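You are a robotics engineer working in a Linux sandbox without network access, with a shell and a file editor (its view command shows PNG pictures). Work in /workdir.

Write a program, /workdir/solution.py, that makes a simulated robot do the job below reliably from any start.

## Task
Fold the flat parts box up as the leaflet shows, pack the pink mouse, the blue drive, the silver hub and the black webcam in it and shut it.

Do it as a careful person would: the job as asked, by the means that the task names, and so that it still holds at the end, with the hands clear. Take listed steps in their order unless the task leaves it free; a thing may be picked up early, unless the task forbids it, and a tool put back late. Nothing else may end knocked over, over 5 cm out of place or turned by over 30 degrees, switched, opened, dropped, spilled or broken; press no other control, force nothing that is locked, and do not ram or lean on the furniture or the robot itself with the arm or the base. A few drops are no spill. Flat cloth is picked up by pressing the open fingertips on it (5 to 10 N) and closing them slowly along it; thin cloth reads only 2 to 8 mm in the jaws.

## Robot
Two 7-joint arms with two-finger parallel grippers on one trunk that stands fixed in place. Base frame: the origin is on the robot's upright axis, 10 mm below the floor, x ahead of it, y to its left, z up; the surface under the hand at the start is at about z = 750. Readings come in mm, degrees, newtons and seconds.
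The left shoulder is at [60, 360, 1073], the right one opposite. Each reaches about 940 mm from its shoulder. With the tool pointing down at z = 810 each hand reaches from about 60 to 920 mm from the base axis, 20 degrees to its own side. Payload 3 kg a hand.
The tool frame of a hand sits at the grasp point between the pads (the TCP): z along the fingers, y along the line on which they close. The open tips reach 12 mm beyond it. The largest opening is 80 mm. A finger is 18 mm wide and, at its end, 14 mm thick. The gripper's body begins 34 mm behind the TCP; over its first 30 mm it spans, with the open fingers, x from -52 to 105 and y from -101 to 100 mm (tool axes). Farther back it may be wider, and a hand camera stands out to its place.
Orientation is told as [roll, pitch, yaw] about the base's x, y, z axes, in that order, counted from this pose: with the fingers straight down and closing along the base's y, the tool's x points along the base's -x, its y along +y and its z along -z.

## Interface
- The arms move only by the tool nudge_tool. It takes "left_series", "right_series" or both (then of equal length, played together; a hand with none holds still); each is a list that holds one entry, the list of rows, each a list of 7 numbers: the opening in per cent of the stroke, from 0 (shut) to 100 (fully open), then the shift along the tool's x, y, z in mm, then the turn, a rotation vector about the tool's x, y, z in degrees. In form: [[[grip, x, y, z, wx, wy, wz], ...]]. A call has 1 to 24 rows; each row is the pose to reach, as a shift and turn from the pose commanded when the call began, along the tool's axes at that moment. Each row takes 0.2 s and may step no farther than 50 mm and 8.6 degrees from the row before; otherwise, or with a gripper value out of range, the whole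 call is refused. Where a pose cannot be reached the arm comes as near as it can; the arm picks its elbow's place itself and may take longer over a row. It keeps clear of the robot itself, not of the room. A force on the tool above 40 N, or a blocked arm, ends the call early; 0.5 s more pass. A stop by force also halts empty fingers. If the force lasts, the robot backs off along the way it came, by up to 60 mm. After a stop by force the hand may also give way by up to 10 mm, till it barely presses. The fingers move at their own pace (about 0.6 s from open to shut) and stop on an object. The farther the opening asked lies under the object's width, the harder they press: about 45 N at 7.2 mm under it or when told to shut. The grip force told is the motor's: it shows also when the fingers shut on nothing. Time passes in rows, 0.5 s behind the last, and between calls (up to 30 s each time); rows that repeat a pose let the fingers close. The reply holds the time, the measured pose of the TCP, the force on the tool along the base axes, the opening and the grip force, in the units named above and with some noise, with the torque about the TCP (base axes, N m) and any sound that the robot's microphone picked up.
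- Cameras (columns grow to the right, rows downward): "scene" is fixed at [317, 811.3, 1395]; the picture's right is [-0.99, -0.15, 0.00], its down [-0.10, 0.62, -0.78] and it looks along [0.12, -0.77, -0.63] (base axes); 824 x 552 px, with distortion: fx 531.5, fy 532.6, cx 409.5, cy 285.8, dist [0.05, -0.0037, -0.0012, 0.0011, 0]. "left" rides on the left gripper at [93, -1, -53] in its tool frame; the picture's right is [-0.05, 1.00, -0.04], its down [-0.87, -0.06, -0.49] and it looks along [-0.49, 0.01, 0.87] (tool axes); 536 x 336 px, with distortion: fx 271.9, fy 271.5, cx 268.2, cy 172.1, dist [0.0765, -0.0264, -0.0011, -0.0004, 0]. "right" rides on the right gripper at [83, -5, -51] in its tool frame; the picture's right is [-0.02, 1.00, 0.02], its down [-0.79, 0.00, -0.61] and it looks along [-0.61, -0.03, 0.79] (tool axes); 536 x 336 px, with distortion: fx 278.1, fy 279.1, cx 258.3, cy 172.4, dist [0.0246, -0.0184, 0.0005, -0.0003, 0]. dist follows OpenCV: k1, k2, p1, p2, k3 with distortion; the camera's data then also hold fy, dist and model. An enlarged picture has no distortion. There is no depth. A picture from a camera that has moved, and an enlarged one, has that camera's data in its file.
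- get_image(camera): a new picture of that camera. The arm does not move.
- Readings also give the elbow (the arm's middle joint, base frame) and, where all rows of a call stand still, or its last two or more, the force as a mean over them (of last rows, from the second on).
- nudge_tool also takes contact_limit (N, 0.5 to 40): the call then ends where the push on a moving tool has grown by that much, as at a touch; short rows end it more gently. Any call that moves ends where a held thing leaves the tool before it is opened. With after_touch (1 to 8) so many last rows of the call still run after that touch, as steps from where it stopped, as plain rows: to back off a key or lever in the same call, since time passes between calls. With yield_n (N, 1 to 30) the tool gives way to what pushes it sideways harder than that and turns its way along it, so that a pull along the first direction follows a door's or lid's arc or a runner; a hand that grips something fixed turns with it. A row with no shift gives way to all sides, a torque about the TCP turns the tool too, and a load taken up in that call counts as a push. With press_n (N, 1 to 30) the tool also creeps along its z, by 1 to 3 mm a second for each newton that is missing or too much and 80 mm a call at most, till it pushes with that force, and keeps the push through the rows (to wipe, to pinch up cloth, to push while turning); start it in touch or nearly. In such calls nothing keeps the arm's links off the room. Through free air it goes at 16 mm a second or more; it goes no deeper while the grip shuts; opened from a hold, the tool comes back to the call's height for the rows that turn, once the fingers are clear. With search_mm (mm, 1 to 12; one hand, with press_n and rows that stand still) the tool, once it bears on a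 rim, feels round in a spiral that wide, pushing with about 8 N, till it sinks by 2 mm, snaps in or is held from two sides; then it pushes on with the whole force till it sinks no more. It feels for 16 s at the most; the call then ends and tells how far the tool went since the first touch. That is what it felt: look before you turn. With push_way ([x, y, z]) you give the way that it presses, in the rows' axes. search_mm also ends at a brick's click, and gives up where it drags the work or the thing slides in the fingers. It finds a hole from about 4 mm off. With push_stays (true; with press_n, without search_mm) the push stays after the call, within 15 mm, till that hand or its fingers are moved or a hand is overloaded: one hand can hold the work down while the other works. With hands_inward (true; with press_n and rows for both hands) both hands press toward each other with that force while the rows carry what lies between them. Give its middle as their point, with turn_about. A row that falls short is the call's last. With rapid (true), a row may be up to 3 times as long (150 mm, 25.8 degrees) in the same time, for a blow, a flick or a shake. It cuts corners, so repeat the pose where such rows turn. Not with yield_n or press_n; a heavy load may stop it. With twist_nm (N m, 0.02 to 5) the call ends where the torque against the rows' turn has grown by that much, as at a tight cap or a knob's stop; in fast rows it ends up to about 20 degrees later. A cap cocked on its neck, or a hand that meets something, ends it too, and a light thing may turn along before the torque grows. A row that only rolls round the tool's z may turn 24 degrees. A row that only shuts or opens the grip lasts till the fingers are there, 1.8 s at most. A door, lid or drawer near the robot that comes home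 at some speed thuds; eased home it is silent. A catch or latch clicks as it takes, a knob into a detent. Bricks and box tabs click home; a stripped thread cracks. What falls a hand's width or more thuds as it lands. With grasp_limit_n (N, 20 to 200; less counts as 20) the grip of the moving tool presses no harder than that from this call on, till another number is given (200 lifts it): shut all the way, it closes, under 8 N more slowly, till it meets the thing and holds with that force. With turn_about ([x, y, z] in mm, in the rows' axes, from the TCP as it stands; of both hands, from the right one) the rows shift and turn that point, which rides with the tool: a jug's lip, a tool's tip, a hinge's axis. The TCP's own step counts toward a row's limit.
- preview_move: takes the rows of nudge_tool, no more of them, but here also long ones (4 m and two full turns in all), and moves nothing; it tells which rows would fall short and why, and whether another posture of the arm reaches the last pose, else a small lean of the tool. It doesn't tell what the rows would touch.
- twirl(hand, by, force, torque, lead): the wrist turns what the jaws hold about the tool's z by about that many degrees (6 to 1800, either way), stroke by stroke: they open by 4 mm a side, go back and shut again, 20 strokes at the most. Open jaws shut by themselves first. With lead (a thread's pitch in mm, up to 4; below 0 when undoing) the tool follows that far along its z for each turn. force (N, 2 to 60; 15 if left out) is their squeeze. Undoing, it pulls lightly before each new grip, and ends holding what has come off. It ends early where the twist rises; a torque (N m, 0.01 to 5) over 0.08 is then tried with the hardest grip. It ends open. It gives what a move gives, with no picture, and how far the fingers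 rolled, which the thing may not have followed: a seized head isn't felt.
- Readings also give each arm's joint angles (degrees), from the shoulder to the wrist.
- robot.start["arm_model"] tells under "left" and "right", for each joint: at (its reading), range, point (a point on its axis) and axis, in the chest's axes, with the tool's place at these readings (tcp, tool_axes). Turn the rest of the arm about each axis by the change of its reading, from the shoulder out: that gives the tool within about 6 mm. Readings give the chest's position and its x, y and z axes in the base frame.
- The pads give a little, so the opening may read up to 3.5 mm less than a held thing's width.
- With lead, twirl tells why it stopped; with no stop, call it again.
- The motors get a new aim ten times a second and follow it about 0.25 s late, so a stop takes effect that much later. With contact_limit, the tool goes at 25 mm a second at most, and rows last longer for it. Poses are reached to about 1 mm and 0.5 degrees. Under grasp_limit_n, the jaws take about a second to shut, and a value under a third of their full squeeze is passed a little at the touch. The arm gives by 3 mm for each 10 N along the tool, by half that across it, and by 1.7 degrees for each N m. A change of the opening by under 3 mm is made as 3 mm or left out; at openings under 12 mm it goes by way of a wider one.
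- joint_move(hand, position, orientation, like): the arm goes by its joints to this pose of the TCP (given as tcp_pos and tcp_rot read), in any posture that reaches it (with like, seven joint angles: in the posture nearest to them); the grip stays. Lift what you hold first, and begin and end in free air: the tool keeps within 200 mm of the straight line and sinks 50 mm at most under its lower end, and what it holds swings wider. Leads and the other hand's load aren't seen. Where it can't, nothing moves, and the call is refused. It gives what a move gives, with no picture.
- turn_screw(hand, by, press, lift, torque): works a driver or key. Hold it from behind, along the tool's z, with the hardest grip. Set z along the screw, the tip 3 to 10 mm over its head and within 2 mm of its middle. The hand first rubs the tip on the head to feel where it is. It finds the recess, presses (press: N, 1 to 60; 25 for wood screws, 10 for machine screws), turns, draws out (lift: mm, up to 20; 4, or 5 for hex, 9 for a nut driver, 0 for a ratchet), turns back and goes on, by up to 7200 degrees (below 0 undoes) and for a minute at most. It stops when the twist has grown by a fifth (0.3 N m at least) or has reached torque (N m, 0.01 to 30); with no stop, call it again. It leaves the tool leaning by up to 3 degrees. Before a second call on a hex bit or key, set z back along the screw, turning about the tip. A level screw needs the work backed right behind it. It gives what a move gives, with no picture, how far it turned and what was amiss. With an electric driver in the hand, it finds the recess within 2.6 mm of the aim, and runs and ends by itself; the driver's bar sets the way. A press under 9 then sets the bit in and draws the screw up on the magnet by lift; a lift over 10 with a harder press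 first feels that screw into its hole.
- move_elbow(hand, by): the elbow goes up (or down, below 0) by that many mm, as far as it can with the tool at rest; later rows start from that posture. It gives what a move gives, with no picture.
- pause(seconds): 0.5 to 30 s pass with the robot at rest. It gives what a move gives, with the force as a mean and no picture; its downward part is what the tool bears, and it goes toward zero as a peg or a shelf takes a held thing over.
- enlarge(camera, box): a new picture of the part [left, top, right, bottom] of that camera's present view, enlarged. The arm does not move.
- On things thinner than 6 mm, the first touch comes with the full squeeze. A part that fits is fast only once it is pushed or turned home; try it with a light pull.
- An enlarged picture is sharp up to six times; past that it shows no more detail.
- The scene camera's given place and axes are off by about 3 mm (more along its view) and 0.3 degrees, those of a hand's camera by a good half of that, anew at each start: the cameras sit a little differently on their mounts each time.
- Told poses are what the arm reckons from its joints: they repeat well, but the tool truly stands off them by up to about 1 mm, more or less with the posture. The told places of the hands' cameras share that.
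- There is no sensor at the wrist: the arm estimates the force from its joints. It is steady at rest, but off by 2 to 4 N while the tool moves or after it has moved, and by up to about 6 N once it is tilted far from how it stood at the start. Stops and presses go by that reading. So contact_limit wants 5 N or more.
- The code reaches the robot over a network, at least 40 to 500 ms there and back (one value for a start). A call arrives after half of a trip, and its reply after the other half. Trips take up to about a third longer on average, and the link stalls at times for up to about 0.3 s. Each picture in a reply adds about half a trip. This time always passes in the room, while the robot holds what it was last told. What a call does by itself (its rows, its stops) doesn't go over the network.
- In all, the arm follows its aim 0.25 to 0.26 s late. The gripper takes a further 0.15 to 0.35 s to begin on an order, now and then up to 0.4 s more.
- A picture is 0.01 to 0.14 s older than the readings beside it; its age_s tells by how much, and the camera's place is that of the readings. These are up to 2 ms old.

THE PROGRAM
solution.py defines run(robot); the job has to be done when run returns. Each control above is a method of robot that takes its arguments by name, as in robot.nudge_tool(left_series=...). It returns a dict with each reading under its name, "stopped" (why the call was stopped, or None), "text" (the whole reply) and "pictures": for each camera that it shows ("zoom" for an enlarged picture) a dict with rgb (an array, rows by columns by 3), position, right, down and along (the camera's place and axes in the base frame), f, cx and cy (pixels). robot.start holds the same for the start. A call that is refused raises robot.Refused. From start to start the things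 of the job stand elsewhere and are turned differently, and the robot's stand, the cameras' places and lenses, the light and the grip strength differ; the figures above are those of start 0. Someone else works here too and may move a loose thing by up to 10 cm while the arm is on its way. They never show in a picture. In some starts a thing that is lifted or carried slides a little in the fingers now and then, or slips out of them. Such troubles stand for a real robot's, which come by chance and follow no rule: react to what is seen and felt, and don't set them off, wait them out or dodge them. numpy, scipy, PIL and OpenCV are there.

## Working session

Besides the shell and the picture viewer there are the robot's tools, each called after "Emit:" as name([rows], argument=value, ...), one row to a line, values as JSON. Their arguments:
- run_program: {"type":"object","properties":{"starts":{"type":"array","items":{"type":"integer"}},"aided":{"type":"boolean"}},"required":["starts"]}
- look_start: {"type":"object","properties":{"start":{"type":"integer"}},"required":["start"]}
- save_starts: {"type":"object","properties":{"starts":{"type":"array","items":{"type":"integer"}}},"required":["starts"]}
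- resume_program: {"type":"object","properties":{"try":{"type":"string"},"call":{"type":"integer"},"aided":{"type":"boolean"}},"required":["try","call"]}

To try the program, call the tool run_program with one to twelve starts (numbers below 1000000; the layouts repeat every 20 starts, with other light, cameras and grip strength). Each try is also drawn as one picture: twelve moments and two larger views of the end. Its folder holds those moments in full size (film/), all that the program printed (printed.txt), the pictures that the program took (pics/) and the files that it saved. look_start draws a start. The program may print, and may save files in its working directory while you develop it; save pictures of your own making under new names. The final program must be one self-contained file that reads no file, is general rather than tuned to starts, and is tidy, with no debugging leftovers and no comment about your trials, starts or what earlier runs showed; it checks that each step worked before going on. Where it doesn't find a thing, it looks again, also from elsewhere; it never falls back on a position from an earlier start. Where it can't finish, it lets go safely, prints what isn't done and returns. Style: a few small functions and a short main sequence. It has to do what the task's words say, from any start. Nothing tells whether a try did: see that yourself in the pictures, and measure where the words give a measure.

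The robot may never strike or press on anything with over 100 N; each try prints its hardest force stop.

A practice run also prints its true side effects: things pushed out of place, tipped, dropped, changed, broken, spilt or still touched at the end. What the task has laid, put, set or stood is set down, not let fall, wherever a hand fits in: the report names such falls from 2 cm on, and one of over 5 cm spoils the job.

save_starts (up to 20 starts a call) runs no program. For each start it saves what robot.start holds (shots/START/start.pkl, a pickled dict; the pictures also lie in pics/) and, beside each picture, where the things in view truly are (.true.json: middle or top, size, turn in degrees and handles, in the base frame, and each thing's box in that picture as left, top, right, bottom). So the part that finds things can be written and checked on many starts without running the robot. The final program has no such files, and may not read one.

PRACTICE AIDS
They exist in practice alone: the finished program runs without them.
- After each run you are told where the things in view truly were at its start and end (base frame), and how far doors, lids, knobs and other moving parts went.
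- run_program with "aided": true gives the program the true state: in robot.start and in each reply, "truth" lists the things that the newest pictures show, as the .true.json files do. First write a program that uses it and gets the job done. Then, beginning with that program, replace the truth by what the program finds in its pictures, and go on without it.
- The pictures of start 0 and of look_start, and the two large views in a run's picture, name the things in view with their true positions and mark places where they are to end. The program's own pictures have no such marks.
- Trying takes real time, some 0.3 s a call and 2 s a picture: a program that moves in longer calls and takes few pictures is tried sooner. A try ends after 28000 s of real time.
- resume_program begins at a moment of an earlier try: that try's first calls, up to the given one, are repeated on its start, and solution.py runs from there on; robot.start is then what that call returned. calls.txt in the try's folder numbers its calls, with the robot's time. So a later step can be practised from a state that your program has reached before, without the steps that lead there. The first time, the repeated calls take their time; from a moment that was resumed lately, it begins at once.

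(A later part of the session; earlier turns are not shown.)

View /workdir/pics/f131.png

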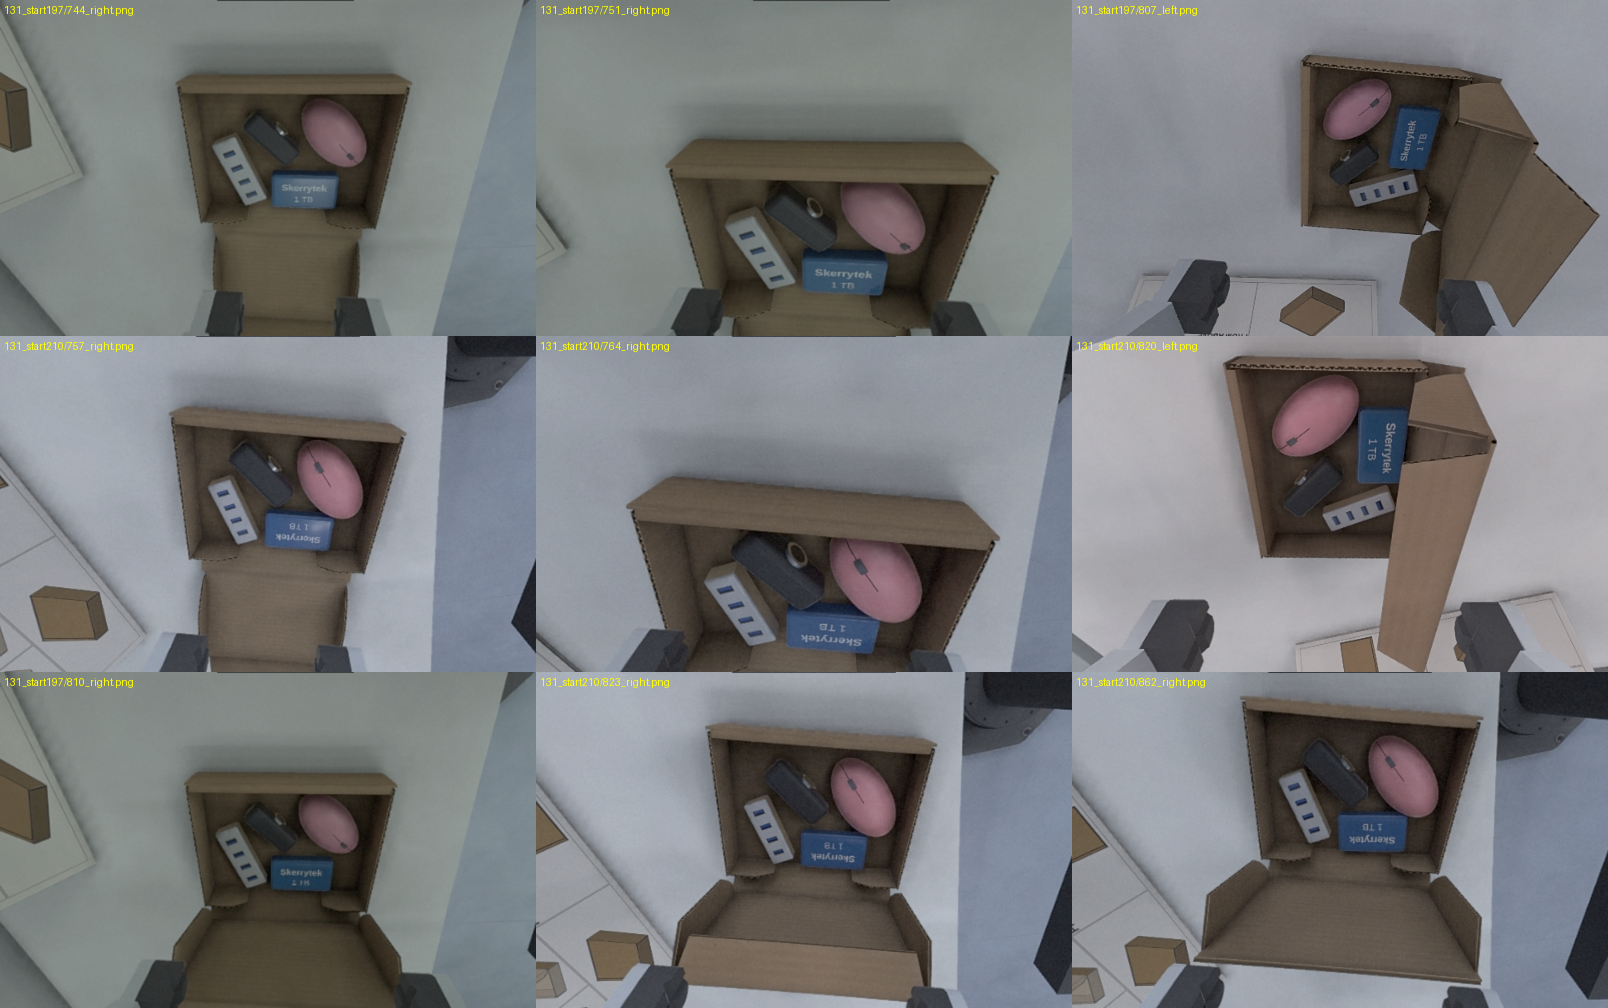

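```bash
cd /workdir && cat dev/rs dev/mk.sh dev/hooks.py dev/lg; cat src/30_arm.py
```

```text
#!/bin/bash
# rs run start call 'todo expr'
/workdir/dev/mk.sh <<F
S = $(/workdir/dev/st $1 $2 $3)
def run(robot): steps(robot, $4, S)
F
#!/bin/bash
cat /workdir/src/*.py /workdir/dev/hooks.py - > /workdir/solution.py


# ======== DEV HOOKS
import time, pickle, sys, base64, traceback
np.set_printoptions(precision=1, suppress=True, linewidth=200)
POSES = [[423.97, 130.31, 751.02, -8.95], [618.24, 71.6, 736.02, 11.14], [616.38, 100.02, 738.02, 20.69], [506.12, 78.28, 739.98, 25.6], [687.78, 200.65, 740.02, -8.08], [512.08, 244.99, 739.02, -12.55], [587.06, 217.77, 747.02, -11.31], [434.83, 171.62, 732.98, 5.88], [522.71, 68.17, 739.98, -1.97], [434.19, 261.43, 732.98, 20.97], [521.03, 247.81, 749.02, 30.6], [572.91, 190.04, 733.02, 10.08], [390.74, 218.93, 739.98, 2.77], [525.82, 209.43, 735.98, -0.24], [458.38, 160.1, 744.98, -7.91], [582.83, 199.81, 747.98, 55.73], [560.26, 221.81, 745.98, 35.67], [518.16, 16.38, 740.02, -22.67], [488.86, 289.36, 748.98, 3.17], [488.97, 233.15, 746.02, -5.04]]
MODEL = {'left': {'at': [11.08, 16.79, 4.71, 109.25, -1.67, 54.0, 16.64], 'range': [[-164.0, 164.0], [-99.0, 99.0], [-164.0, 164.0], [6.0, 174.0], [-164.0, 164.0], [-33.0, 179.0], [-209.0, 119.0]], 'point': [[60.0, 360.0, 0.0], [60.0, 360.0, 0.0], [149.6, 342.4, 302.5], [225.5, 320.7, 278.8], [570.5, 220.5, 119.9], [570.5, 220.5, 119.9], [654.8, 195.3, 12.9]], 'axis': [[0.0, 0.0, -1.0], [0.1922, 0.9813, 0.0], [-0.2836, 0.0555, -0.9573], [0.2688, 0.9629, -0.0237], [-0.7755, 0.231, 0.5875], [0.2854, 0.9584, -0.0001], [-0.0002, 0.0002, 1.0]], 'slides': [False, False, False, False, False, False, False], 'tcp': [654.9, 195.3, -87.1], 'tool_axes': [[-1.0, -0.001, -0.0002], [-0.001, 1.0, -0.0002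], [0.0002, -0.0002, -1.0]]}, 'right': {'at': [4.9, -21.08, 5.04, 151.6, 2.4, 49.42, 8.04], 'range': [[-164.0, 164.0], [-99.0, 99.0], [-164.0, 164.0], [6.0, 174.0], [-164.0, 164.0], [-33.0, 179.0], [-209.0, 119.0]], 'point': [[60.0, -360.0, 0.0], [60.0, -360.0, 0.0], [-53.2, -369.7, 294.9], [22.5, -355.9, 324.4], [363.9, -304.2, 137.3], [363.9, -304.2, 137.3], [451.1, -291.8, 30.3]], 'axis': [[0.0, 0.0, 1.0], [-0.0854, 0.9963, 0.0], [-0.3583, -0.0307, 0.9331], [-0.1668, 0.9855, -0.0316], [0.7521, 0.1064, -0.6504], [-0.1399, 0.9902, 0.0002], [0.0, 0.0002, -1.0]], 'slides': [False, False, False, False, False, False, False], 'tcp': [451.1, -291.8, -69.7], 'tool_axes': [[-1.0, -0.0001, 0.0], [-0.0001, 1.0, 0.0002], [0.0, 0.0002, -1.0]]}}
DEV = {'T': {}, 'fresh': set(), 'n': 0, 'log': [], 'data': [], 'shown': {}, 'stops': [], 'states': {}, 'cheat': False, 'peak': {}, 'errs': []}
def short(n): return ''.join(w[0] for w in n.split())
def dlog(*a): DEV['log'].append(' '.join(map(str, a)))
class Spy:
    def __init__(s, robot):
        s.r = robot; s.Refused = robot.Refused; s.start = dict(robot.start); s.note(robot.start)
        if 'arm_model' not in s.start or len(s.start['pictures']) < 3:
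            s.start = s.pause(seconds=0.5); s.start['arm_model'] = MODEL
            s.start['pictures'] = {c: s.get_image(camera=c)['pictures'][c] for c in ('left', 'right', 'scene')}
    def note(s, r):
        if r.get('truth'): DEV['fresh'] = set()
        for t in r.get('truth') or []:
            n = t['name'].replace('flat parts box ', '').replace('lid wing', 'wing').replace('lid flap', 'flap'); DEV['T'][n] = t; DEV['fresh'].add(n)
            if 'now' in t: DEV['peak'][n] = max(DEV['peak'].get(n, 0), t['now'])
        return r
    def __getattr__(s, k):
        def call(**kw):
            DEV['n'] += 1
            r = DEV['last'] = s.note(getattr(s.r, k)(**kw))
            cell = DEV.get('cell')
            for w in re.findall(r'(?i).{0,30}(?:sound|click|thud|microph|heard).{0,40}', r['text']): dlog('   ))', w); DEV['stops'].append('#%d SND %s' % (DEV['n'], w))
            if cell and k in ('nudge_tool', 'joint_move'):
                f = sys._getframe(1)
                while f.f_code.co_name in ('call', 'move', 'press', 'grip', 'back_off', 'lower', 'anchored', 'jump', 'travel', 'swing_to'): f = f.f_back
                arm = cell.left if 'left_series' in kw or kw.get('hand') == 'left' else cell.right
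                cell.reply = r; m = arm.measured()
                dlog('#%d' % DEV['n'], f.f_code.co_name[:9], arm.name[0], '%.0f,%.0f,%.0f' % tuple(tip_of(m)), 'ln%.0f' % np.degrees(np.arccos(min(1, -m.R[2, 2]))), 'F%.0f,%.0f,%.0f' % tuple(arm.force()), 'g%.1f:%.0fN' % (m.gap, arm.read('grip_force')), 'oF%.0f,%.0f,%.0f' % tuple(cell.other(arm).force()) if norm(cell.other(arm).force()) > 7 else '', state())
                for l in r['text'].split('\n'):
                    if l.startswith(('sound', 'stopped')) or 'out of reach' in l:
                        l = l.replace('the force on the tool passed its limit at ', '').split('(the readings')[0].split('; the comm')[0][:110]; dlog('   !!', l)
                        if f.f_code.co_name not in ('set_down', 'feel_table', 'bend_over') or 'limit' in r['text'] and 'passed its' in r['text']: DEV['stops'].append('#%d %s %s' % (DEV['n'], f.f_code.co_name[:9], l.split('): ')[-1][:40]))
            return r
        return call
def state(all=False):
    T = DEV['T']; b = T.get('flat parts box')
    if not b: return ''
    B = DEV['cell'].box; d = B.to_local(b['centre']); a = (b['yaw'] - B.yaw + 180) % 360 - 180; out = []
    if norm(d[:2]) > 1.5 or abs(a) > 0.7: out.append(f"box{d[0]:+.0f},{d[1]:+.0f},{a:+.1f}")
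    if b['tilt']: out.append(f"TILT{b['tilt']}")
    for n, t in sorted(T.items()):
        if 'now' in t and (all and abs(t['now']) > 2 or abs(t['now'] - DEV['shown'].get(n, 0)) > 1.5): out.append(f"{short(n)}={t['now']:.0f}"); DEV['shown'][n] = t['now']
    return ' '.join(out)
def true_box():
    b = DEV['T']['flat parts box']; return Frame((*b['centre'][:2], DEV['cell'].box.origin[2]), b['yaw'])
def true_angles(): return {n: t['now'] for n, t in DEV['T'].items() if 'now' in t}
_view_init = View.__init__
def view_init(self, arm):
    _view_init(self, arm); c = arm.cell; pic = dict(DEV['last']['pictures'][arm.name]); pic['rgb'] = cv2.imencode('.png', pic['rgb'])[1]
    f = sys._getframe(1); tag = f.f_code.co_name, DEV.get('step'), f.f_locals.get('loose') or f.f_locals.get('name')
    DEV['data'].append(dict(n=DEV['n'], tag=tag, arm=arm.name, pic=pic, reply={k: v for k, v in c.reply.items() if k not in ('pictures', 'truth', 'text')}, state=dump(c), T=dict(DEV['T']), fresh=set(DEV['fresh'])))
View.__init__ = view_init
_look = look
def look(cell, views, *loose):
    for d in DEV['data'][-2:]: d['tag'] = 'look', DEV['step'], loose
    out = _look(cell, views, *loose)
    if DEV['T']:
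        at = views[0].arm.aim.p * (1, 1, 0); t = true_box(); e = norm(t.to_base(at) - cell.box.to_base(at)); A = {n: a for n, a in true_angles().items() if n in DEV['fresh'] and n not in ('wall top', 'inner wall')}
        bad = [n for n in A if abs(cell.angles[n] - A[n]) > (5 if n in loose else 9)]
        DEV['errs'].append('%.0f' % e + ('' if out else '!') + ''.join('%s%+.0f' % (short(n), cell.angles[n] - A[n]) for n in bad) + (':%.0f' % A.get(loose[0], -1) if 0 else ''))
        if DEV['cheat']: cell.angles.update({n: A[n] for n in bad})
    elif loose or not out: DEV['errs'].append(' '.join('%s%.0f' % (short(n), cell.angles[n]) for n in loose) + ('' if out else '!'))
    dlog('#%d' % DEV['n'], 'LOOK', out, {short(n): round(float(cell.angles[n])) for n in loose}, state()); return out
_match_box = match_box
def match_box(views, frame, angles, loose):
    out = _match_box(views, frame, angles, loose)
    if sys._getframe(1).f_code.co_name == 'confirm_shut': DEV['errs'].append('shut%.0f+%.0f/%.2f' % (out[1]['back wall'], out[1]['lid'], out[2]))
    return out
_track = track
def track(cell, name, views):
    last = cell.things[name]; out = _track(cell, name, views); t = DEV['T'].get(name); f = cell.things[name]
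    e = short(name) + ('' if out else '!') + ('>%.0f' % last.distance(f, 0) if last.distance(f, 0) > 6 else '')
    if t and name in DEV['fresh']: e += '(%.0f,%.0f,%.0f)' % (*f.to_local(t['centre'])[:2], half_turns_off(t['yaw'] - f.yaw))
    DEV['errs'].append(e); return out
_print = print
def print(*a, **k):
    if sys._getframe(1).f_code.co_name == 'attempt': dlog('RETRY', *a); DEV['stops'].append('R' if 'stopped' in a[0] else 'R(%s)' % a[0].split('failed: ', 1)[1][-32:])
    else: _print(*a, **k)
_reach = reach
def reach(cell, ways, alone=True, touching=None, helper=()):
    try:
        way = _reach(cell, ways, alone, touching, helper); dlog('   way', [w is way for w in ways].index(True), 'of', len(ways)); return way
    except Trouble as e:
        if 'room' in str(e): why(cell, ways[:6], alone, touching)
        raise
def why(cell, ways, alone=True, touching=None):
    things = cell.box.to_local(thing_points(cell, but=touching)); none = np.zeros((0, 3))
    for way in ways:
        arm, poses = way[:2]; o = cell.other(arm); others = o.solve([parking(cell, o)])[0]
        h = hovering(cell, poses[0]); path = [upright(h, VIEW_HEIGHT) if alone else h, h] + poses; out = []; cards = way.card or [standing_edges(cell.angles)]
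        for sw in SWIVELS[:3]:
            q, sp = arm.solve(path, sw); k = np.argmin(sp); low, high = arm.model['range'].T
            r0, r1 = room(cell, arm, q, others), room(cell, arm, q, others if alone else o.joints())
            c = np.array(list(map(arm.clearance, poses, q[2:], cycle(cards), cycle([none])))); t = min(map(arm.clearance, poses, q[2:], cycle([none]), cycle([things])))
            out.append('j%d@%d:%.0f rm@%d:%.0f ot@%d:%.0f cd@%d:%.0f' % (1 + np.argmin(np.minimum(q[k] - np.maximum(low, (-180, -180, -180, 35, -180, -180, -360)), high - q[k])), k, sp[k], r0.argmin(), r0.min(), r1.argmin(), r1.min(), c.argmin() + 2, min(c.min(), 99)))
        dlog('  why', arm.name[0], ' | '.join(out), 'dq%.0f th%.0f' % (np.abs(np.diff(q, axis=0)).max(), min(t, 99)))
def dump(c):
    fr = lambda f: f and (f.origin.tolist(), float(f.yaw))
    return dict(work=c.work, clicks=c.clicks, table=fr(c.table), box=fr(c.box), leaflet=fr(c.leaflet), angles={k: float(v) for k, v in c.angles.items()}, things={k: fr(f) for k, f in c.things.items()}, arms=[(a.mount.tolist(), None if a.white is None else a.white.tolist(), float(a.commanded.gap)) for a in c.arms])
def restore(c, s):
    c.box, c.leaflet, c.angles, c.things = Frame(*s['box']), s['leaflet'] and Frame(*s['leaflet']), dict(s['angles']), {k: Frame(*f) for k, f in s['things'].items()}
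    c.work = s.get('work'); c.clicks = s.get('clicks', c.clicks)
    c.table = s.get('table') and Frame(*s['table'])
    for a, (m, w, g) in zip(c.arms, s['arms']): a.mount, a.white, a.commanded = np.array(m), w and np.array(w), a.commanded._replace(gap=g)
def begin(robot, s=None):
    if s: DEV['n'] = s['n']; DEV['T'].update(s.get('T', {}))
    cell = Cell(Spy(robot)); DEV['cell'] = cell
    if s: restore(cell, s)
    return cell
def snap(cell, at=(0, -40, 30), half=190):
    c = cell.robot.start['pictures']['scene']; d = cell.box.to_base(at) - c['position']; z = d @ c['along']
    u, v, h = c['cx'] + c['f'] * (d @ c['right']) / z, c['cy'] + c['f'] * (d @ c['down']) / z, c['f'] * half / z
    H, W = c['rgb'].shape[:2]
    cell.robot.enlarge(camera='scene', box=[int(max(0, u - h)), int(max(0, v - .7 * h)), int(min(W - 1, u + h)), int(min(H - 1, v + .7 * h))])
def report(loud, *a):
    with open('summary.txt', 'a') as f: _print(*a, file=f)
    if loud: _print(' '.join(map(str, a)).replace('the force on the tool changed by as much', 'touch').replace('the held thing left the tool', 'slip')[:420])
def do(cell, step, *a):
    name = DEV['step'] = step.__name__[:12] + ''.join(' ' + short(x) for x in a[:1]); dlog('=====', name); n0 = DEV['n']; before = true_angles()
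    DEV['states'][n0] = dict(dump(cell), n=n0, T={k: {'now': v} for k, v in before.items()})
    try: attempt(cell, step, *a, tries=4); res = ''
    except BaseException as e:
        res = 'FAIL ' + (str(e)[:70] if isinstance(e, Trouble) else traceback.format_exc()[-500:]); dlog(res); raise
    finally:
        A = true_angles()
        report(bool(DEV['stops'] or res or name == 'shut'), f'@{n0}', name, *[f"{short(n)}={v:.0f}" for n, v in sorted(A.items()) if abs(v - before.get(n, 0)) > 3], 'e' + ','.join(DEV['errs']) if DEV['errs'] else '', *DEV['stops'], res); DEV['stops'] = []; DEV['errs'] = []
def finish(cell):
    DEV['states'][DEV['n']] = dict(dump(cell), n=DEV['n'], T={k: {'now': v} for k, v in true_angles().items()})
    open('log.txt', 'w').write('\n'.join(DEV['log']) + '\n'); pickle.dump((DEV['data'], DEV['states']), open('data.pkl', 'wb'))
def steps(robot, todo, s=None):
    cell = begin(robot, s)
    try:
        for step in todo: do(cell, *step)
    except Exception: pass
    print('@%d end' % DEV['n']); finish(cell); return cell
ALL = STEPS
#!/bin/bash
# lg run start from to
sed -n "/^#$3 /,/^#$4 /p" /workdir/runs/$(printf %03d $((10#$1)))_start$2/log.txt | grep -v "${5:-NOTHING}" | cut -c1-140
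# ---------------------------------------------------------------- the arms

HAND_BOXES = [((-22, -101, -60), (22, 101, -34)), ((-32, -101, -140), (32, 101, -60)),
              ((-52, -40, -80), (-20, 40, -40)), ((20, -12, -95), (80, 12, -55))]
FULL_GRIP = 200
FINGER_BOXES = [((-9, 0, -7), (9, FINGER, TIP)), ((-10, 4, -16), (10, 20, -7)),
                ((-11, 8, -34), (11, 26, -16))]


class Arm:
    """One arm: a model of its links, and the calls that move it. Poses are in the box frame."""

    def __init__(self, cell, name):
        start = cell.robot.start
        self.cell, self.robot, self.name = cell, cell.robot, name
        self.model = {key: np.array(value) for key, value in start["arm_model"][name].items()}
        self.chest = vec(*start["chest position"])
        self.shoulder = self.chest + self.model["point"][0]
        self.sign = self.model["axis"][0][2]
        self.commanded = hand = cell.box.place(self.measured())
        self.camera = (start["pictures"][name]["position"] - hand.p) @ hand.R
        self.mount = np.zeros(7)  # the camera's error: shift, turn, and pixels lost at an edge
        self.white = None         # the table's colour in that camera

    @property
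    def aim(self):
        return self.cell.box.relative(self.commanded)

    @aim.setter
    def aim(self, pose):
        self.commanded = self.cell.box.place(pose)

    def read(self, key):
        return np.array(self.cell.reply[f"{self.name}_{key}"], float)

    def measured(self):
        R = Rotation.from_euler("xyz", self.read("tcp_rot"), degrees=True).as_matrix() @ TOOL_DOWN
        return self.cell.box.relative(Pose(self.read("tcp_pos"), R, float(self.read("finger_gap"))))

    def force(self):
        return self.read("contact_force") @ self.cell.box.R

    def joints(self):
        return self.read("joint angles")

    def links(self, q):
        """Joint points, joint axes, tool place and tool axes for rows of joint angles."""
        R, shift, points, axes = np.tile(np.eye(3), (len(q), 1, 1)), self.chest, [], []
        model = self.model
        for axis, point, angle in zip(model["axis"], model["point"], (q - model["at"]).T):
            points.append(R @ point + shift)
            axes.append(R @ axis)
            R = R @ turn(axis, angle)
            shift = points[-1] - R @ point
        return np.array(points), np.array(axes), R @ model["tcp"] + shift, R @ model["tool_axes"].T

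    def solve(self, poses, swivel=0.0):
        """Joint angles for the poses, and the degrees to spare before a joint's limit."""
        p, R, _ = map(np.array, zip(*map(self.cell.box.place, poses)))
        q = np.tile(vec(0, 15, 0, 120, 0, 50, 0), (len(p), 1))
        bearing = azimuth(p - 200 * R[:, :, 2] - self.shoulder)
        q[:, 0], q[:, 2] = self.sign * bearing - 0.8 * swivel, swivel
        q[:, 6] = self.sign * (bearing - azimuth(R[:, :, 0]) + 180)
        liked = q.copy()
        for pull in [0.6] * 9 + [0] * 3:
            points, axes, at, now = self.links(q)
            error = np.hstack([(p - at) / 300, np.cross(now, R, axis=1).sum(2) / 2])[..., None]
            J = np.dstack([np.cross(axes, at - points) / 300, axes]).transpose(1, 2, 0)
            Jt = J.transpose(0, 2, 1)
            step = np.radians((liked - q) * (0, 0, pull, 0, pull, 0, 0))[..., None]
            step = (step + Jt @ np.linalg.solve(J @ Jt + 1e-4 * np.eye(6), error - J @ step))[..., 0]
            q += np.degrees(step / np.maximum(1, 2 * np.abs(step).max(1, keepdims=True)))
        q[:, 6] = (q[:, 6] + 225) % 360 - 225
        low, high = self.model["range"].T
        low = np.maximum(low, (-180, -180, -180, 35, -180, -180, -360))  # the elbow stays bent
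        spare = np.minimum(q - low, high - q).min(1)
        return q, np.where(norm(error[..., 0]) < 0.003, spare, -90)

    def balls(self, q):
        """The arm as balls (centres, radii): first its foot, last its hand."""
        (_, shoulder, _, elbow, wrist, _, flange), axes, p, R = self.links(np.atleast_2d(q))
        x, y, z = R.transpose(2, 0, 1)
        upper, fore, inward = self.sign * axes[[2, 4, 5]]
        balls = [(shoulder - UP * d, r) for d, r in ((290, 90), (200, 68), (120, 64))]
        balls += [(shoulder + axes[1] * d, 62) for d in (-60, 60)]
        balls += [(shoulder + upper * d, 60) for d in (130, 235)]
        balls += [(elbow + axes[3] * d, 58) for d in (-55, 55)]
        balls += [(wrist - fore * d + inward * s, r) for d, s, r in (
            (295, 0, 58), (220, 0, 58), (175, 45, 45), (130, 72, 35), (90, 82, 35), (50, 88, 36),
            (0, 82, 50), (0, 35, 50), (0, -5, 50))]
        balls += [(flange - z * d, 48) for d in (145, 107, 71, 35)]
        balls += [(p - z * d + y * s, r) for d, r in ((120, 30), (88, 34), (58, 27))
                  for s in (-77, -38, 0, 38, 77)]
        balls += [(p - z * 62 - x * 28 + y * s, 27) for s in (-25, 25)]
        balls += [(p - z * 140 - y * 62 * self.sign, 28), (p + R @ (self.camera - (3, 0, 8)), 26)]
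        return np.stack([ball[0] for ball in balls], 1), vec(*[ball[1] for ball in balls])

    def clearance(self, pose, q, card, things):
        """How far the hand and the forearm stay from points on the card and on things,
        and the fingers from the latter."""
        points = np.vstack([card, things, UP * 1e4])
        local = (points - pose.p) @ pose.R
        boxes = HAND_BOXES + [(self.camera - (22, 18, 26), self.camera + (15, 18, 10))]
        gaps = [box_distance(local, *box).min() for box in boxes]
        local[:, 1] = np.abs(local[:, 1]) - pose.gap / 2
        gaps += [box_distance(local[len(card):], *box).min() for box in FINGER_BOXES]
        centres, radii = self.balls(q)
        return min(*gaps, (cdist(self.cell.box.to_base(points), centres[0]) - radii)[:, :22].min())

    def call(self, control, **arguments):
        """Call one of the robot's controls and keep its reply."""
        try:
            self.cell.reply = control(**arguments)
        except self.robot.Refused as refusal:
            raise Trouble(f"the {self.name} arm refuses: {refusal}") from None
        self.cell.clicks += self.cell.reply["text"].count("click")

    def jump(self, pose, q, halvings=2):
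        """Go to the pose by the joints; where the robot finds no way, half the way at a time."""
        p, R, _ = self.cell.box.place(pose)
        angles = Rotation.from_matrix(R @ TOOL_DOWN).as_euler("xyz", degrees=True)
        try:
            self.call(self.robot.joint_move, hand=self.name, position=p.tolist(),
                      orientation=angles.tolist(), like=q.tolist())
        except Trouble:
            if not halvings:
                raise
            halfway = (self.joints() + q) / 2
            _, _, (p,), (R,) = self.links(halfway[None])
            self.jump(self.cell.box.relative(Pose(p, R, 0)), halfway, halvings - 1)
            self.jump(pose, q, halvings - 1)
        self.aim = pose._replace(gap=self.aim.gap)
        self.check()

    def move(self, *poses, step=30, settle=0, loaded=False, **options):
        """Go through the poses in straight lines, at most step mm a row. Card that gives way in
        the fingers stops the robot as a lost load does; if it is still there, the move goes on."""
        path = [self.aim]
        for pose in poses:
            last = path[-1]
            swing = Rotation.from_matrix(last.R.T @ pose.R).as_rotvec(degrees=True)
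            count = int(max(norm(pose.p - last.p) / step, norm(swing) / 6)) + 1
            path += [Pose(last.p + (pose.p - last.p) * t, last.R @ turn(swing, t), pose.gap)
                     for t in np.arange(1, count + 1) / count]
        path = path[1:] + path[-1:] * settle
        while path:
            part, path, (p, R, _) = path[:24], path[24:], self.aim
            rows = vec(*[(np.clip(100 * pose.gap / OPEN, 0, 100), *(pose.p - p) @ R,
                          *Rotation.from_matrix(R.T @ pose.R).as_rotvec(degrees=True)) for pose in part])
            self.call(self.robot.nudge_tool, **{f"{self.name}_series": [rows.tolist()]}, **options)
            self.aim = part[-1]
            gave_way = re.search(r"row (\d+).*left the tool", self.cell.reply["stopped"] or "")
            if gave_way and not loaded and self.measured().gap > 1:
                self.sync()
                path = part[int(gave_way[1]) - 1:] + path
            else:
                self.check()

    def check(self):
        reply = self.cell.reply
        if reply["stopped"] or "out of reach" in reply["text"]:
            self.sync()
            raise Trouble(f"the {self.name} arm {reply['stopped'] or 'does not reach'}")

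    def sync(self):
        """Take the measured pose as the commanded one; right after a stop and in free air."""
        self.aim = self.measured()._replace(gap=self.aim.gap)

    def grip(self, gap, **options):
        self.move(self.aim._replace(gap=gap), settle=1, **options)

    def lower(self, height, step):
        """Lower the fingertips to that height, or till something is felt."""
        with suppress(Trouble):
            self.move(shifted(self.aim, UP * (height - tip_of(self.aim)[2])), step=step, contact_limit=7)

    def press(self, way, force, *poses, **options):
        """Push that way with that force while going through the poses."""
        self.move(*poses, press_n=force, push_way=(way @ self.aim.R).tolist(), **options)

    def drag(self, shift):
        """Press on what lies under the fingertips and slide it by that shift."""
        self.press(-UP, 10, settle=6)
        self.press(-UP, 10, shifted(self.aim, shift), step=3)

    def back_off(self, *shifts, step=20):
        """Leave a contact by these shifts, one after the other."""
        self.move(*[shifted(self.aim, by) for by in np.cumsum(shifts, 0)], step=step)
        self.sync()
```

```bash
cd /workdir && cat src/20_blank.py src/40_plan.py src/50_look.py src/64_lid.py
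```

```text
# ---------------------------------------------------------------- the blank

CARD, WALL = 3.0, 45.0  # its thickness, and the height of the box's walls
Panel = namedtuple("Panel", "parent outward hinge outline")


def mirrored(half):
    return half + [(-x, y) for x, y in reversed(half)]


def cut_blank():
    """The panels as they lie flat: parent, azimuth away from it, place of the crease, outline."""
    panels = {
        "floor": Panel(None, 0, 0, mirrored([(101.5, -81.5), (101.5, 81.5)])),
        "front wall": Panel("floor", -90, 81.5, mirrored([(102.5, -126.5), (102.5, -81.5)])),
        "wall top": Panel("front wall", -90, 126.5, mirrored([(98.5, -133.3), (98.5, -126.5)])),
        "inner wall": Panel("wall top", -90, 133.3, mirrored([(95.5, -175.3), (98.5, -133.3)])),
        "back wall": Panel("floor", 90, 81.5, mirrored([(101, 81.5), (101, 126.5)])),
        "lid": Panel("back wall", 90, 126.5, mirrored([(97.2, 126.5), (97.2, 279.3)])),
        "flap": Panel("lid", 90, 279.3, mirrored([(91.5, 279.3), (80, 315.5)])),
    }
    for side, sign, outward in (("right", 1, 0), ("left", -1, 180)):
        for name, parent, way, hinge, outline in (
            ("side", "floor", outward, 101.5,
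             [(101.5, -78.3), (146.5, -78.3), (146.5, 78.3), (101.5, 78.3)]),
            ("back ear", f"{side} side", 90, 78.3,
             [(104, 78.3), (144.5, 78.3), (144.5, 110), (134.5, 130), (104, 130)]),
            ("front ear", f"{side} side", -90, 78.3,
             [(104, -136.5), (134, -136.5), (144, -116), (144, -78.3), (104, -78.3)]),
            ("wing", "lid", outward, 97.2,
             [(97.2, 131.5), (106, 134), (118, 146), (133.2, 172), (133.2, 258), (97.2, 272)]),
        ):
            panels[f"{side} {name}"] = Panel(parent, way, hinge,
                                             [(sign * x, y) for x, y in outline][::sign])
    return panels


PANELS = cut_blank()
COVER = ("back wall", "lid", "left wing", "right wing", "flap")  # still free once the tray is locked


def panel_frame(name, angles):
    """The frame that takes the flat panel to its place at these crease angles."""
    frame = Frame((0, 0, 0))
    while (panel := PANELS[name]).parent:
        pivot = heading(panel.outward) * panel.hinge + UP * CARD / 2
        fold = swung(pivot, heading(panel.outward - 90), angles.get(name, 0))
        frame, name = Frame(fold.to_base(frame.origin), R=fold.R @ frame.R), panel.parent
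    return frame


def folded(name, angles, points=None):
    """Where points of a panel (its outline if none are given) are at these crease angles."""
    if points is None:
        points = [(*corner, CARD / 2) for corner in PANELS[name].outline]
    return panel_frame(name, angles).to_base(points)


def sprung(angle):
    """About where a crease comes to rest after it was bent to that angle."""
    return 0.59 * (angle - 12)


def edges(angles, spacing=12):
    """Points along the edges of all panels."""
    outlines = [folded(name, angles) for name in PANELS]
    return np.vstack([along([*corners, corners[0]], spacing) for corners in outlines])


def standing_edges(angles):
    points = edges(angles)
    return points[points[:, 2] > 2 * CARD]


def faces(angles):
    """The outlines of both faces of all panels."""
    both = [folded(name, angles, [(*corner, z) for z in (0, CARD) for corner in panel.outline])
            for name, panel in PANELS.items()]
    return [face for corners in both for face in np.split(corners, 2)]


# ---------------------------------------------------------------- keeping clear

LEAFLET_HALF, LEAFLET_HEIGHT, LEAFLET_SLOPE = 210.0, 265.0, 62.0
ARM_MARGIN, LEAFLET_MARGIN, AMPLE = 22.0, 6.0, 20.0
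VIEW_HEIGHT = 230.0
SWIVELS = vec(0, -30, 30, -55, 55)

# A way to do something: poses to go through, the card's edges at each of them (or at all of
# them), and what else tells this way from the others.
Way = namedtuple("Way", "arm poses card how", defaults=(None, None))


class NoRoom(Trouble):
    """None of the ways can be gone; held is the other hand's pose if that has to stay."""

    def __init__(self, ways, held):
        super().__init__("no hand finds room")
        self.ways, self.held = ways, held

    def cured_at(self, cell, box):
        """Whether one of the ways could be gone if the box stood there."""
        real, cell.box = cell.box, box
        staying = self.held and cell.other(self.ways[0].arm).solve([self.held])[0]
        cured = any(rate(cell, way, staying, box.to_local(thing_points(cell)))[0] > -8 for way in self.ways)
        cell.box = real
        return cured


class Cell:
    """The two arms and what is known about the table."""

    def __init__(self, robot):
        self.robot, self.reply = robot, robot.start
        self.box = Frame((0, 0, 745))             # the plain table frame until the box is found
        self.angles = dict.fromkeys(PANELS, 0.0)  # how far each panel is folded
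        self.leaflet = Frame((1e4, 0, 0))         # the middle of its foot, with x pointing into it
        self.things = {}                          # frames of the loose things
        self.table = None                         # on its near edge, with x pointing into it
        self.work = None                          # what the box was last placed for
        self.clicks = 0                           # how many the microphone has picked up
        self.arms = self.left, self.right = Arm(self, "left"), Arm(self, "right")

    def other(self, arm):
        return self.right if arm is self.left else self.left


def leaflet_distance(cell, points):
    x, y, z = np.moveaxis(cell.leaflet.to_local(points), -1, 0)
    cos, sin, _ = heading(LEAFLET_SLOPE)
    face = np.maximum.reduce([z * cos - x * sin, z - LEAFLET_HEIGHT, -x])
    beside = np.abs(y) - LEAFLET_HALF
    return np.where(beside > 0, np.hypot(np.maximum(face, 0), beside), face)


def room(cell, arm, q, others):
    """For rows of joint angles, the mm to spare from the leaflet, the table, the arm's own
    foot and the other arm in those postures."""
    (centres, radii), (theirs, their_radii) = arm.balls(q), cell.other(arm).balls(others)
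    apart = np.min([(cdist(centres.reshape(-1, 3), balls) - their_radii).min(1) for balls in theirs], 0)
    spare = [leaflet_distance(cell, centres) - radii - LEAFLET_MARGIN,
             2 * (centres[:, 3:22, 2] - radii[3:22] - cell.box.origin[2]),
             apart.reshape(len(centres), -1) - radii - ARM_MARGIN]
    spare += [norm(centres[:, 15:] - centres[:, [k]]) - radii[15:] - radii[k] - 10 for k in range(5)]
    return np.min([part.min(1) for part in spare], 0)


def roomy(cell, arm, pose, swivel):
    """The pose or, where it is too tight for a move by the joints, one beside it."""
    shifts = square_grid(80, 40).reshape(-1, 3)
    q, spare = arm.solve([shifted(pose, by) for by in shifts], swivel)
    spare = np.minimum(room(cell, arm, q, cell.other(arm).joints()), 10 * spare)
    return shifted(pose, shifts[np.argmax(spare.clip(max=AMPLE) - norm(shifts) / 40)])


def travel(cell, arm, pose, swivel=0.0):
    """Take the hand through free air to the pose: by the joints, and in tight places straight."""
    if room(cell, arm, arm.joints(), cell.other(arm).joints()) < AMPLE:
        arm.move(roomy(cell, arm, arm.aim, arm.joints()[2]))
    swing_to(cell, arm, roomy(cell, arm, pose, swivel), swivel)
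    if norm(arm.aim.p - pose.p) > 1:
        arm.move(pose._replace(gap=arm.aim.gap), settle=1)


def swing_to(cell, arm, pose, swivel):
    """Go to the pose by the joints, by a detour if the direct way is tight."""
    start, end = arm.joints(), arm.solve([pose], swivel)[0][0]
    lowest = cell.box.origin[2] + min(arm.aim.p[2], pose.p[2]) - 12

    def spare_along(a, b):
        t = np.linspace(0, 1, 13)[:, None, None]
        path = (a * (1 - t) + b * t).reshape(-1, 7)
        return np.minimum(room(cell, arm, path, cell.other(arm).joints()),
                          2 * (arm.links(path)[2][:, 2] - lowest)).reshape(13, -1)

    direct = spare_along(start, end)
    enough = min(direct[0, 0], direct[-1, 0], AMPLE) - 3
    if direct.min() < enough:
        detours = [Pose(p + vec(dx, -arm.sign * dy, dz) @ cell.box.R, cell.box.R.T @ R, pose.gap)
                   for p, R in product((arm.aim.p, pose.p), arm.links(np.linspace(start, end, 5))[3])
                   for dx, dy, dz in product((-80, 0, 80), (0, 70, 160), (20, 110))]
        via, spare = arm.solve(detours)
        spare = np.min([spare_along(start, via).min(0), spare_along(via, end).min(0), 3 * spare], 0)
        best = np.argmax(np.minimum(spare, enough) - (norm(via - start) + norm(via - end)) / 200)
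        if max(spare[best], direct.min()) < min(enough, -8):
            raise Trouble(f"the {arm.name} arm has no clear way")
        if spare[best] > direct.min():
            arm.jump(detours[best], via[best])
    arm.jump(pose, end)


def safe_height(cell):
    """The height at which the fingertips pass over the card and see it well."""
    return standing_edges(cell.angles)[:, 2].max(initial=70) + 40


def rise(cell, arm, height=None):
    """Lift the fingertips straight up to a safe height."""
    missing = (height or safe_height(cell)) - tip_of(arm.measured())[2]
    if missing > 3:
        arm.back_off(UP * missing)


def let_go(cell, arm):
    """Open the fingers if something may be between them, and lift them."""
    if arm.aim.gap < 13:
        arm.grip(max(44, arm.measured().gap + 8))
    while arm.read("grip_force") > 2 and arm.aim.gap < OPEN:
        arm.grip(min(arm.aim.gap + 12, OPEN))
    rise(cell, arm)


def withdraw(cell):
    """Open and lift both hands, whatever they were doing."""
    for arm in cell.arms[::-1]:
        with suppress(Trouble):
            let_go(cell, arm)


def overhead(cell, arm, x, y, height):
    """The pose over a place in the base frame, with the camera looking away from the robot."""
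    return tips(cell.box.to_local((x, y, cell.box.origin[2] + height)), tool(180 - cell.box.yaw),
                arm.aim.gap)


def parking(cell, arm):
    return overhead(cell, arm, 440, -arm.sign * 520, 280)


def stand_by(cell, arm):
    """Take the arm to its own side, out of the other one's way."""
    if norm(parking(cell, arm).p - arm.aim.p) > 30:
        rise(cell, arm)
        travel(cell, arm, parking(cell, arm))


def hovering(cell, pose):
    return shifted(pose, UP * max(0, safe_height(cell) - tip_of(pose)[2]))


def upright(pose, height=0):
    """The pose with the fingers straight down over the same point, at least that high."""
    x, y, z = tip_of(pose)
    return tips(vec(x, y, max(z, height)), tool(azimuth(pose.R[:, 0])), pose.gap)


def rate(cell, way, staying, things, helper=()):
    """How well the arm goes that way (-inf: not at all), with the best swivel of its elbow and
    the pose to begin from. Staying tells the other arm's joints, unless that one makes room."""
    arm, other, above, alone = way.arm, cell.other(way.arm), hovering(cell, way.poses[0]), staying is None
    others = other.solve([parking(cell, other)])[0] if alone else staying
    path = [upright(above, VIEW_HEIGHT), upright(above)] * alone + [above, *way.poses]
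    q, spare = arm.solve(path * len(SWIVELS), np.repeat(SWIVELS, len(path)))
    spare = np.minimum(room(cell, arm, q, others), 3 * (spare - 2)).reshape(len(SWIVELS), -1).min(1)
    q = q.reshape(len(SWIVELS), -1, 7)
    spare = np.minimum(spare.clip(max=AMPLE), 85 - np.abs(np.diff(q, axis=1)).max((1, 2)))
    cards = way.card or [standing_edges(cell.angles)]
    for k in np.flatnonzero(spare > -8):
        spare[k] = min(spare[k], 4 * min(map(arm.clearance, way.poses, q[k, -len(way.poses):],
                                             cycle(cards), cycle([things]))))
    scores = np.where(spare > -8, spare - np.abs(SWIVELS) / 12, -np.inf)
    if helper:
        theirs, _ = other.solve([hovering(cell, helper[0]), *helper])
        scores += np.minimum(room(cell, arm, q[:, -len(way.poses)], theirs[0]),
                             room(cell, arm, q[:, -1], theirs[1:])).clip(max=5)
    return scores.max(), SWIVELS[np.argmax(scores)], path[0]


def reach(cell, ways, alone=True, touching=None, helper=()):
    """Choose one of the ways, of equal ones the first, and take its hand over its first pose.
    Unless the other hand is needed where it is, that one makes room. Helper tells poses that
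    the other hand is to take while this one stays at the way's end."""
    things = cell.box.to_local(thing_points(cell, but=touching))
    if touching:
        walls = (standing_edges(cell.angles) + square_grid(4, 8)[:, :, None]).reshape(-1, 3)
        things = np.vstack([things, walls, walls * (1, 1, 0.25)])
    other = cell.other(ways[0].arm)
    held, staying = (None, None) if alone else (other.measured(), other.joints())
    scores, swivels, begins = zip(*[rate(cell, way, staying, things, helper) for way in ways])
    for k in np.argsort(np.linspace(0, 8, len(ways)) - scores)[:np.isfinite(scores).sum()]:
        with suppress(Trouble):
            if alone:
                stand_by(cell, cell.other(ways[k].arm))
            rise(cell, ways[k].arm)
            travel(cell, ways[k].arm, begins[k], swivels[k])
            return ways[k]
    raise NoRoom(ways, held)


def descend(cell, arm, pose):
    """Come down to the pose from over it, with the fingers set before, feeling for what is in the way."""
    arm.move(hovering(cell, pose))
    arm.grip(pose.gap)
    arm.move(shifted(pose, UP * max(25, WALL + 10 - tip_of(pose)[2])), step=20)
    with suppress(Trouble):
        arm.move(pose, step=8, contact_limit=12)
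    if norm(arm.aim.p - pose.p) > 4:
        raise Trouble(f"something is in the {arm.name} hand's way")


# ---------------------------------------------------------------- looking

LOOKOUTS = [(350, -200), (350, 200), (560, -150), (560, 200), (400, -20), (420, -380)]
LOOKOUT_HEIGHT = 330
LEAFLET_DRAWINGS = [  # its brown drawings, as (along the foot, up the slope)
    [(156, 45), (104, 89), (44, 60), (98, 17)], [(-75, 80), (-128, 80), (-128, 17), (-75, 17)],
    [(-106, 135), (-147, 170), (-198, 147), (-157, 114)]]


def lookouts(cell):
    """Pictures of the table from one place after another."""
    for x, y in LOOKOUTS:
        arm = cell.left if y > 0 else cell.right
        reach(cell, [Way(arm, [overhead(cell, arm, x, y, LOOKOUT_HEIGHT)])])
        yield View(arm)


def find_outlines(name, views, outlines, guess, swing):
    """Look for the outlines in more and more of the views."""
    seen = [next(views)]
    for view in views:
        seen.append(view)
        frame, share = locate(seen, outlines, guess, 260, swing)
        if share > 0.5:
            return frame
    raise Trouble(f"the {name} is nowhere to be seen")


def find_box(cell, views):
    guess = Frame((540, 150, cell.box.origin[2]))
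    cell.box = find_outlines("box", views, faces(cell.angles), guess, 90)


def find_leaflet(cell, views):
    cos, sin, _ = heading(LEAFLET_SLOPE)
    drawings = [vec(*[(up * cos, y, up * sin) for y, up in corners]) for corners in LEAFLET_DRAWINGS]
    cell.leaflet = find_outlines("leaflet", views, drawings, Frame((780, 100, cell.box.origin[2])), 40)


def sightings(cell, views, looks, around, reach):
    """Where each of the views shows something with those looks on the table."""
    for view in views:
        frame = spot(view, looks, around, reach)
        if frame and leaflet_distance(cell, frame.origin + UP * 20) > 0:
            yield frame


def find_thing(cell, name, views):
    """Look for one side of the thing after the other, till two views agree on its place. For its
    upper side, a single view will do where there are no two."""
    sides, middle, found = THINGS[name].sides, vec(580, 0, cell.box.origin[2]), []
    for looks, again in zip(sides, tee(views, len(sides))):
        for frame in sightings(cell, again, looks, middle, 420):
            for earlier in found:
                if earlier.distance(frame, 0) < 20:
                    return earlier
            found.append(frame)
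        if found and looks is sides[0]:
            return found[0]
    raise Trouble(f"the {name} is nowhere to be seen")


def track(cell, name, views):
    """Find the thing again in the views; failing that, from elsewhere. Tells whether they show it."""
    last = cell.things[name]
    for looks, reach in zip(THINGS[name].sides, (120, 70, 70)):
        if frame := next(sightings(cell, views, looks, last.origin, reach), None):
            cell.things[name] = Frame(frame.origin, last.yaw + half_turns_off(frame.yaw - last.yaw))
            return True
    cell.things[name] = find_thing(cell, name, lookouts(cell))
    return False


def find_table_edge(cell, views):
    """The line on the robot's side of the box that has table on one side and not on the other."""
    def tints(view, points):
        return np.dstack([view.sample(np.where(view.seen, part, np.nan), points, np.nan)
                          for part in view.tint]) / (0.25, 0.06, 0.06)

    def scores(yaw):
        lines = middles[:, None] + np.outer(np.arange(-450, 450, 8), heading(yaw + 90))
        for view in views:
            inner, outer = (np.mean([tints(view, lines + side * by * heading(yaw)) for by in (4, 8)], 0)
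                            for side in (1, -1))
            telling = (norm(inner) < 1.3) & (outer[..., 1:].sum(2) < 4)
            yield np.where(telling, np.clip(norm(inner - outer) - 0.4, 0, 0.6), 0).sum(1)

    middles = cell.box.origin - np.outer(np.arange(80, cell.box.origin[0] - 230, 4), X)
    yaws = np.arange(-24, 25)
    k, n = np.unravel_index(np.argmax([sum(scores(yaw)) for yaw in yaws]), (len(yaws), len(middles)))
    cell.table = Frame(middles[n], yaws[k])


def feel_table(cell):
    """Find the table's height by touching the blank."""
    arm, (near,), *_ = reach(cell, [Way(cell.left, [tips(UP * 24, tool(camera), 40)])
                                    for camera in (90, 180)])
    arm.move(near, step=20)
    arm.lower(-14, step=1.7)
    arm.press(-UP, 9, settle=15)
    if arm.force()[2] < 5:
        raise Trouble("the table is not to be felt")
    cell.box = cell.box.moved(0, 0, 0, tip_of(arm.measured())[2] - CARD)


def views_of_blank(cell):
    for arm, middle, cameras in ((cell.left, (0, 60, 230), (0, 90, 180, -90)),
                                 (cell.right, (0, -20, 230), (180, -90, 0))):
        for camera in cameras:
            with suppress(Trouble):
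                reach(cell, [Way(arm, [tips(middle + back * heading(camera), tool(camera), OPEN)])
                             for back in (80, 0)])
                yield View(arm)


def survey(cell):
    """Find the blank, the leaflet and the things."""
    for arm in cell.arms:
        rise(cell, arm, LOOKOUT_HEIGHT)
    views = iter(tee(lookouts(cell), 5 + len(THINGS)))
    find_box(cell, next(views))
    find_leaflet(cell, next(views))
    feel_table(cell)
    find_box(cell, next(views))
    find_leaflet(cell, next(views))
    around = [*islice(next(views), 2), *views_of_blank(cell)]
    calibrate(cell, around)
    find_table_edge(cell, around)
    for name in THINGS:
        cell.things[name] = find_thing(cell, name, next(views))


def views_over(cell, way):
    """Pictures from high over the way's first pose, where the hand is, and from nearer to it."""
    high = View(way.arm)
    way.arm.move(upright(hovering(cell, way.poses[0])), settle=1)
    return [View(way.arm), high]


def look(cell, views, *loose):
    """Find the box again in the views, with its crease angles; failing that, from elsewhere.
    Tells whether it is about where it was expected."""
    expected = cell.box
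    frame, angles, share = match_box(views, expected, cell.angles, loose)
    if share < 0.55:
        find_box(cell, lookouts(cell))
        return False
    cell.box, cell.angles = frame, angles
    return expected.distance(frame, 150) < 20


def approach(cell, ways, *loose, helper=()):
    """Like reach, with a look at the box from over the first pose."""
    for _ in range(4):
        way = reach(cell, ways, helper=helper)
        if look(cell, views_over(cell, way), *loose):
            return way
    raise Trouble("the box is not where it seemed")


def confirm(cell, arm, name, least):
    """See that the panel stays folded by at least that angle."""
    panel = PANELS[name]
    middle = folded(name, cell.angles).mean(0) * (1, 1, 0) + UP * safe_height(cell)
    ways = [Way(hand, [tips(middle + back * heading(camera), tool(camera), OPEN)])
            for back, hand, camera in product((0, 60), (arm, cell.other(arm)), panel.outward + vec(90, -90))]
    approach(cell, ways, name)
    if cell.angles[name] < least:
        raise Trouble(f"the {name} springs back")


# ---------------------------------------------------------------- the lid's wings and flap

LID_SLOPE = 55.0  # of the lid while its panels are gripped
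# Where a panel is gripped, how far it is bent, and the lid's slope by then.
BENDS = {"right wing": ((123, 247), 88, 38), "left wing": ((-123, 247), 88, 38),
         "flap": ((0, 299), 116, 2)}


def ways_to_bend(cell, name):
    """Ways to lift the lid by that panel, grip the panel by its faces and turn it about its crease."""
    def holding(toward, camera, slope, angle, gap, short=0):
        flat = tool(toward + camera, 90, toward)
        R = panel_frame(name, {"back wall": max(slope, LID_SLOPE - angle), name: angle}).R @ flat
        point = vec(*spot, CARD / 2) + short * heading(toward)
        return tips(panel_frame(name, {"back wall": slope, name: angle}).to_base(point), R, gap)

    spot, bend, last_slope = BENDS[name]
    rest, bent = cell.angles["back wall"], cell.angles[name]
    stages = [(rest, bent, 70, 35), *np.linspace((rest, bent, 70), (LID_SLOPE, bent, 12), 4),
              *np.linspace((LID_SLOPE, bent, 0), (last_slope, bend, 0), 9), (last_slope, 70, 0)]
    cards = [standing_edges({**cell.angles, "back wall": slope, name: angle}) for slope, angle, *_ in stages]
    return [Way(cell.left, [holding(toward, camera, *stage) for stage in stages], cards)
            for toward, camera in product(90 - vec(30, 21) * np.sign(spot[0]), (90, -90))]


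def bend_panel(cell, name):
    """The right hand holds the tray while the left one bends a panel of the lid."""
    grips = [Way(cell.right, [over_wall(0, camera, -78, 24, 0, 0)]) for camera in (0, 180)]
    take_hold(cell, approach(cell, grips, "back wall"), "front wall")
    arm, poses, *_ = reach(cell, ways_to_bend(cell, name), alone=False)
    descend(cell, arm, poses[0])
    arm.move(*poses[1:5], step=12)
    grip_card(arm, name)
    with suppress(Trouble):
        arm.move(*poses[5:], step=12)
    arm.grip(50)
    arm.back_off(-30 * arm.aim.R[:, 2])
    _, bend, last_slope = BENDS[name]
    cell.angles.update({name: sprung(bend), "back wall": min(cell.angles["back wall"], last_slope + 8)})
    withdraw(cell)
    confirm(cell, arm, name, sprung(bend) - 15)


def pinching(name, camera, gap, roll=None, height=1):
    """The pose with one fingertip, the anchor, on the lid and the other one at the wing. The hand
    rolls about the anchor as it shuts."""
    outward, roll = PANELS[name].outward, roll or np.interp(gap, (22, 56), (26, 3))
    cos, sin, _ = heading(roll) * (FINGER + gap / 2)
    return tips(vec((47 + cos) * sign_of(name), 215, height + sin), tool(camera, -roll, outward), gap)


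def anchored(arm, name, poses, force, rows):
    """Go through the poses, a few at a time, with the anchor pressed down. The box frame is eased
    sideways so that the table's friction takes a share of the pinch."""
    for first in range(0, len(poses), rows):
        arm.press(-UP, force, *poses[first:first + rows], push_stays=True, grasp_limit_n=20)
        box, excess = arm.cell.box, arm.force() * (1, 1, 0) - sign_of(name) * X * force / 5
        arm.cell.box = Frame(box.to_base(excess / 12), box.yaw)


def fold_wing(cell, name):
    """Pinch the bent wing nearly onto the lid: it springs back to square."""
    card = [standing_edges({**cell.angles, name: 0, "back wall": 0})]
    ways = [Way(cell.left, [pinching(name, camera, gap) for gap in (68, 22)], card, camera)
            for camera in (90, -90)]
    arm, _, _, camera = approach(cell, ways, name)
    poses = [pinching(name, camera, gap) for gap in np.arange(68, 5, -3.1)]
    poses += [pinching(name, camera, poses[-1].gap, roll) for roll in (22, 18)]
    descend(cell, arm, shifted(poses[0], 8 * UP))
    arm.move(poses[0], step=3)
    anchored(arm, name, poses[:1] * 5, 14, 5)
    arm.aim = poses[0]
    anchored(arm, name, poses[1:], 16, 2)
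    anchored(arm, name, [pinching(name, camera, gap, 26) for gap in range(10, 58, 4)], 12, 4)
    arm.back_off(20 * UP, step=6)
    cell.angles[name] = 90
    confirm(cell, arm, name, 82)
```

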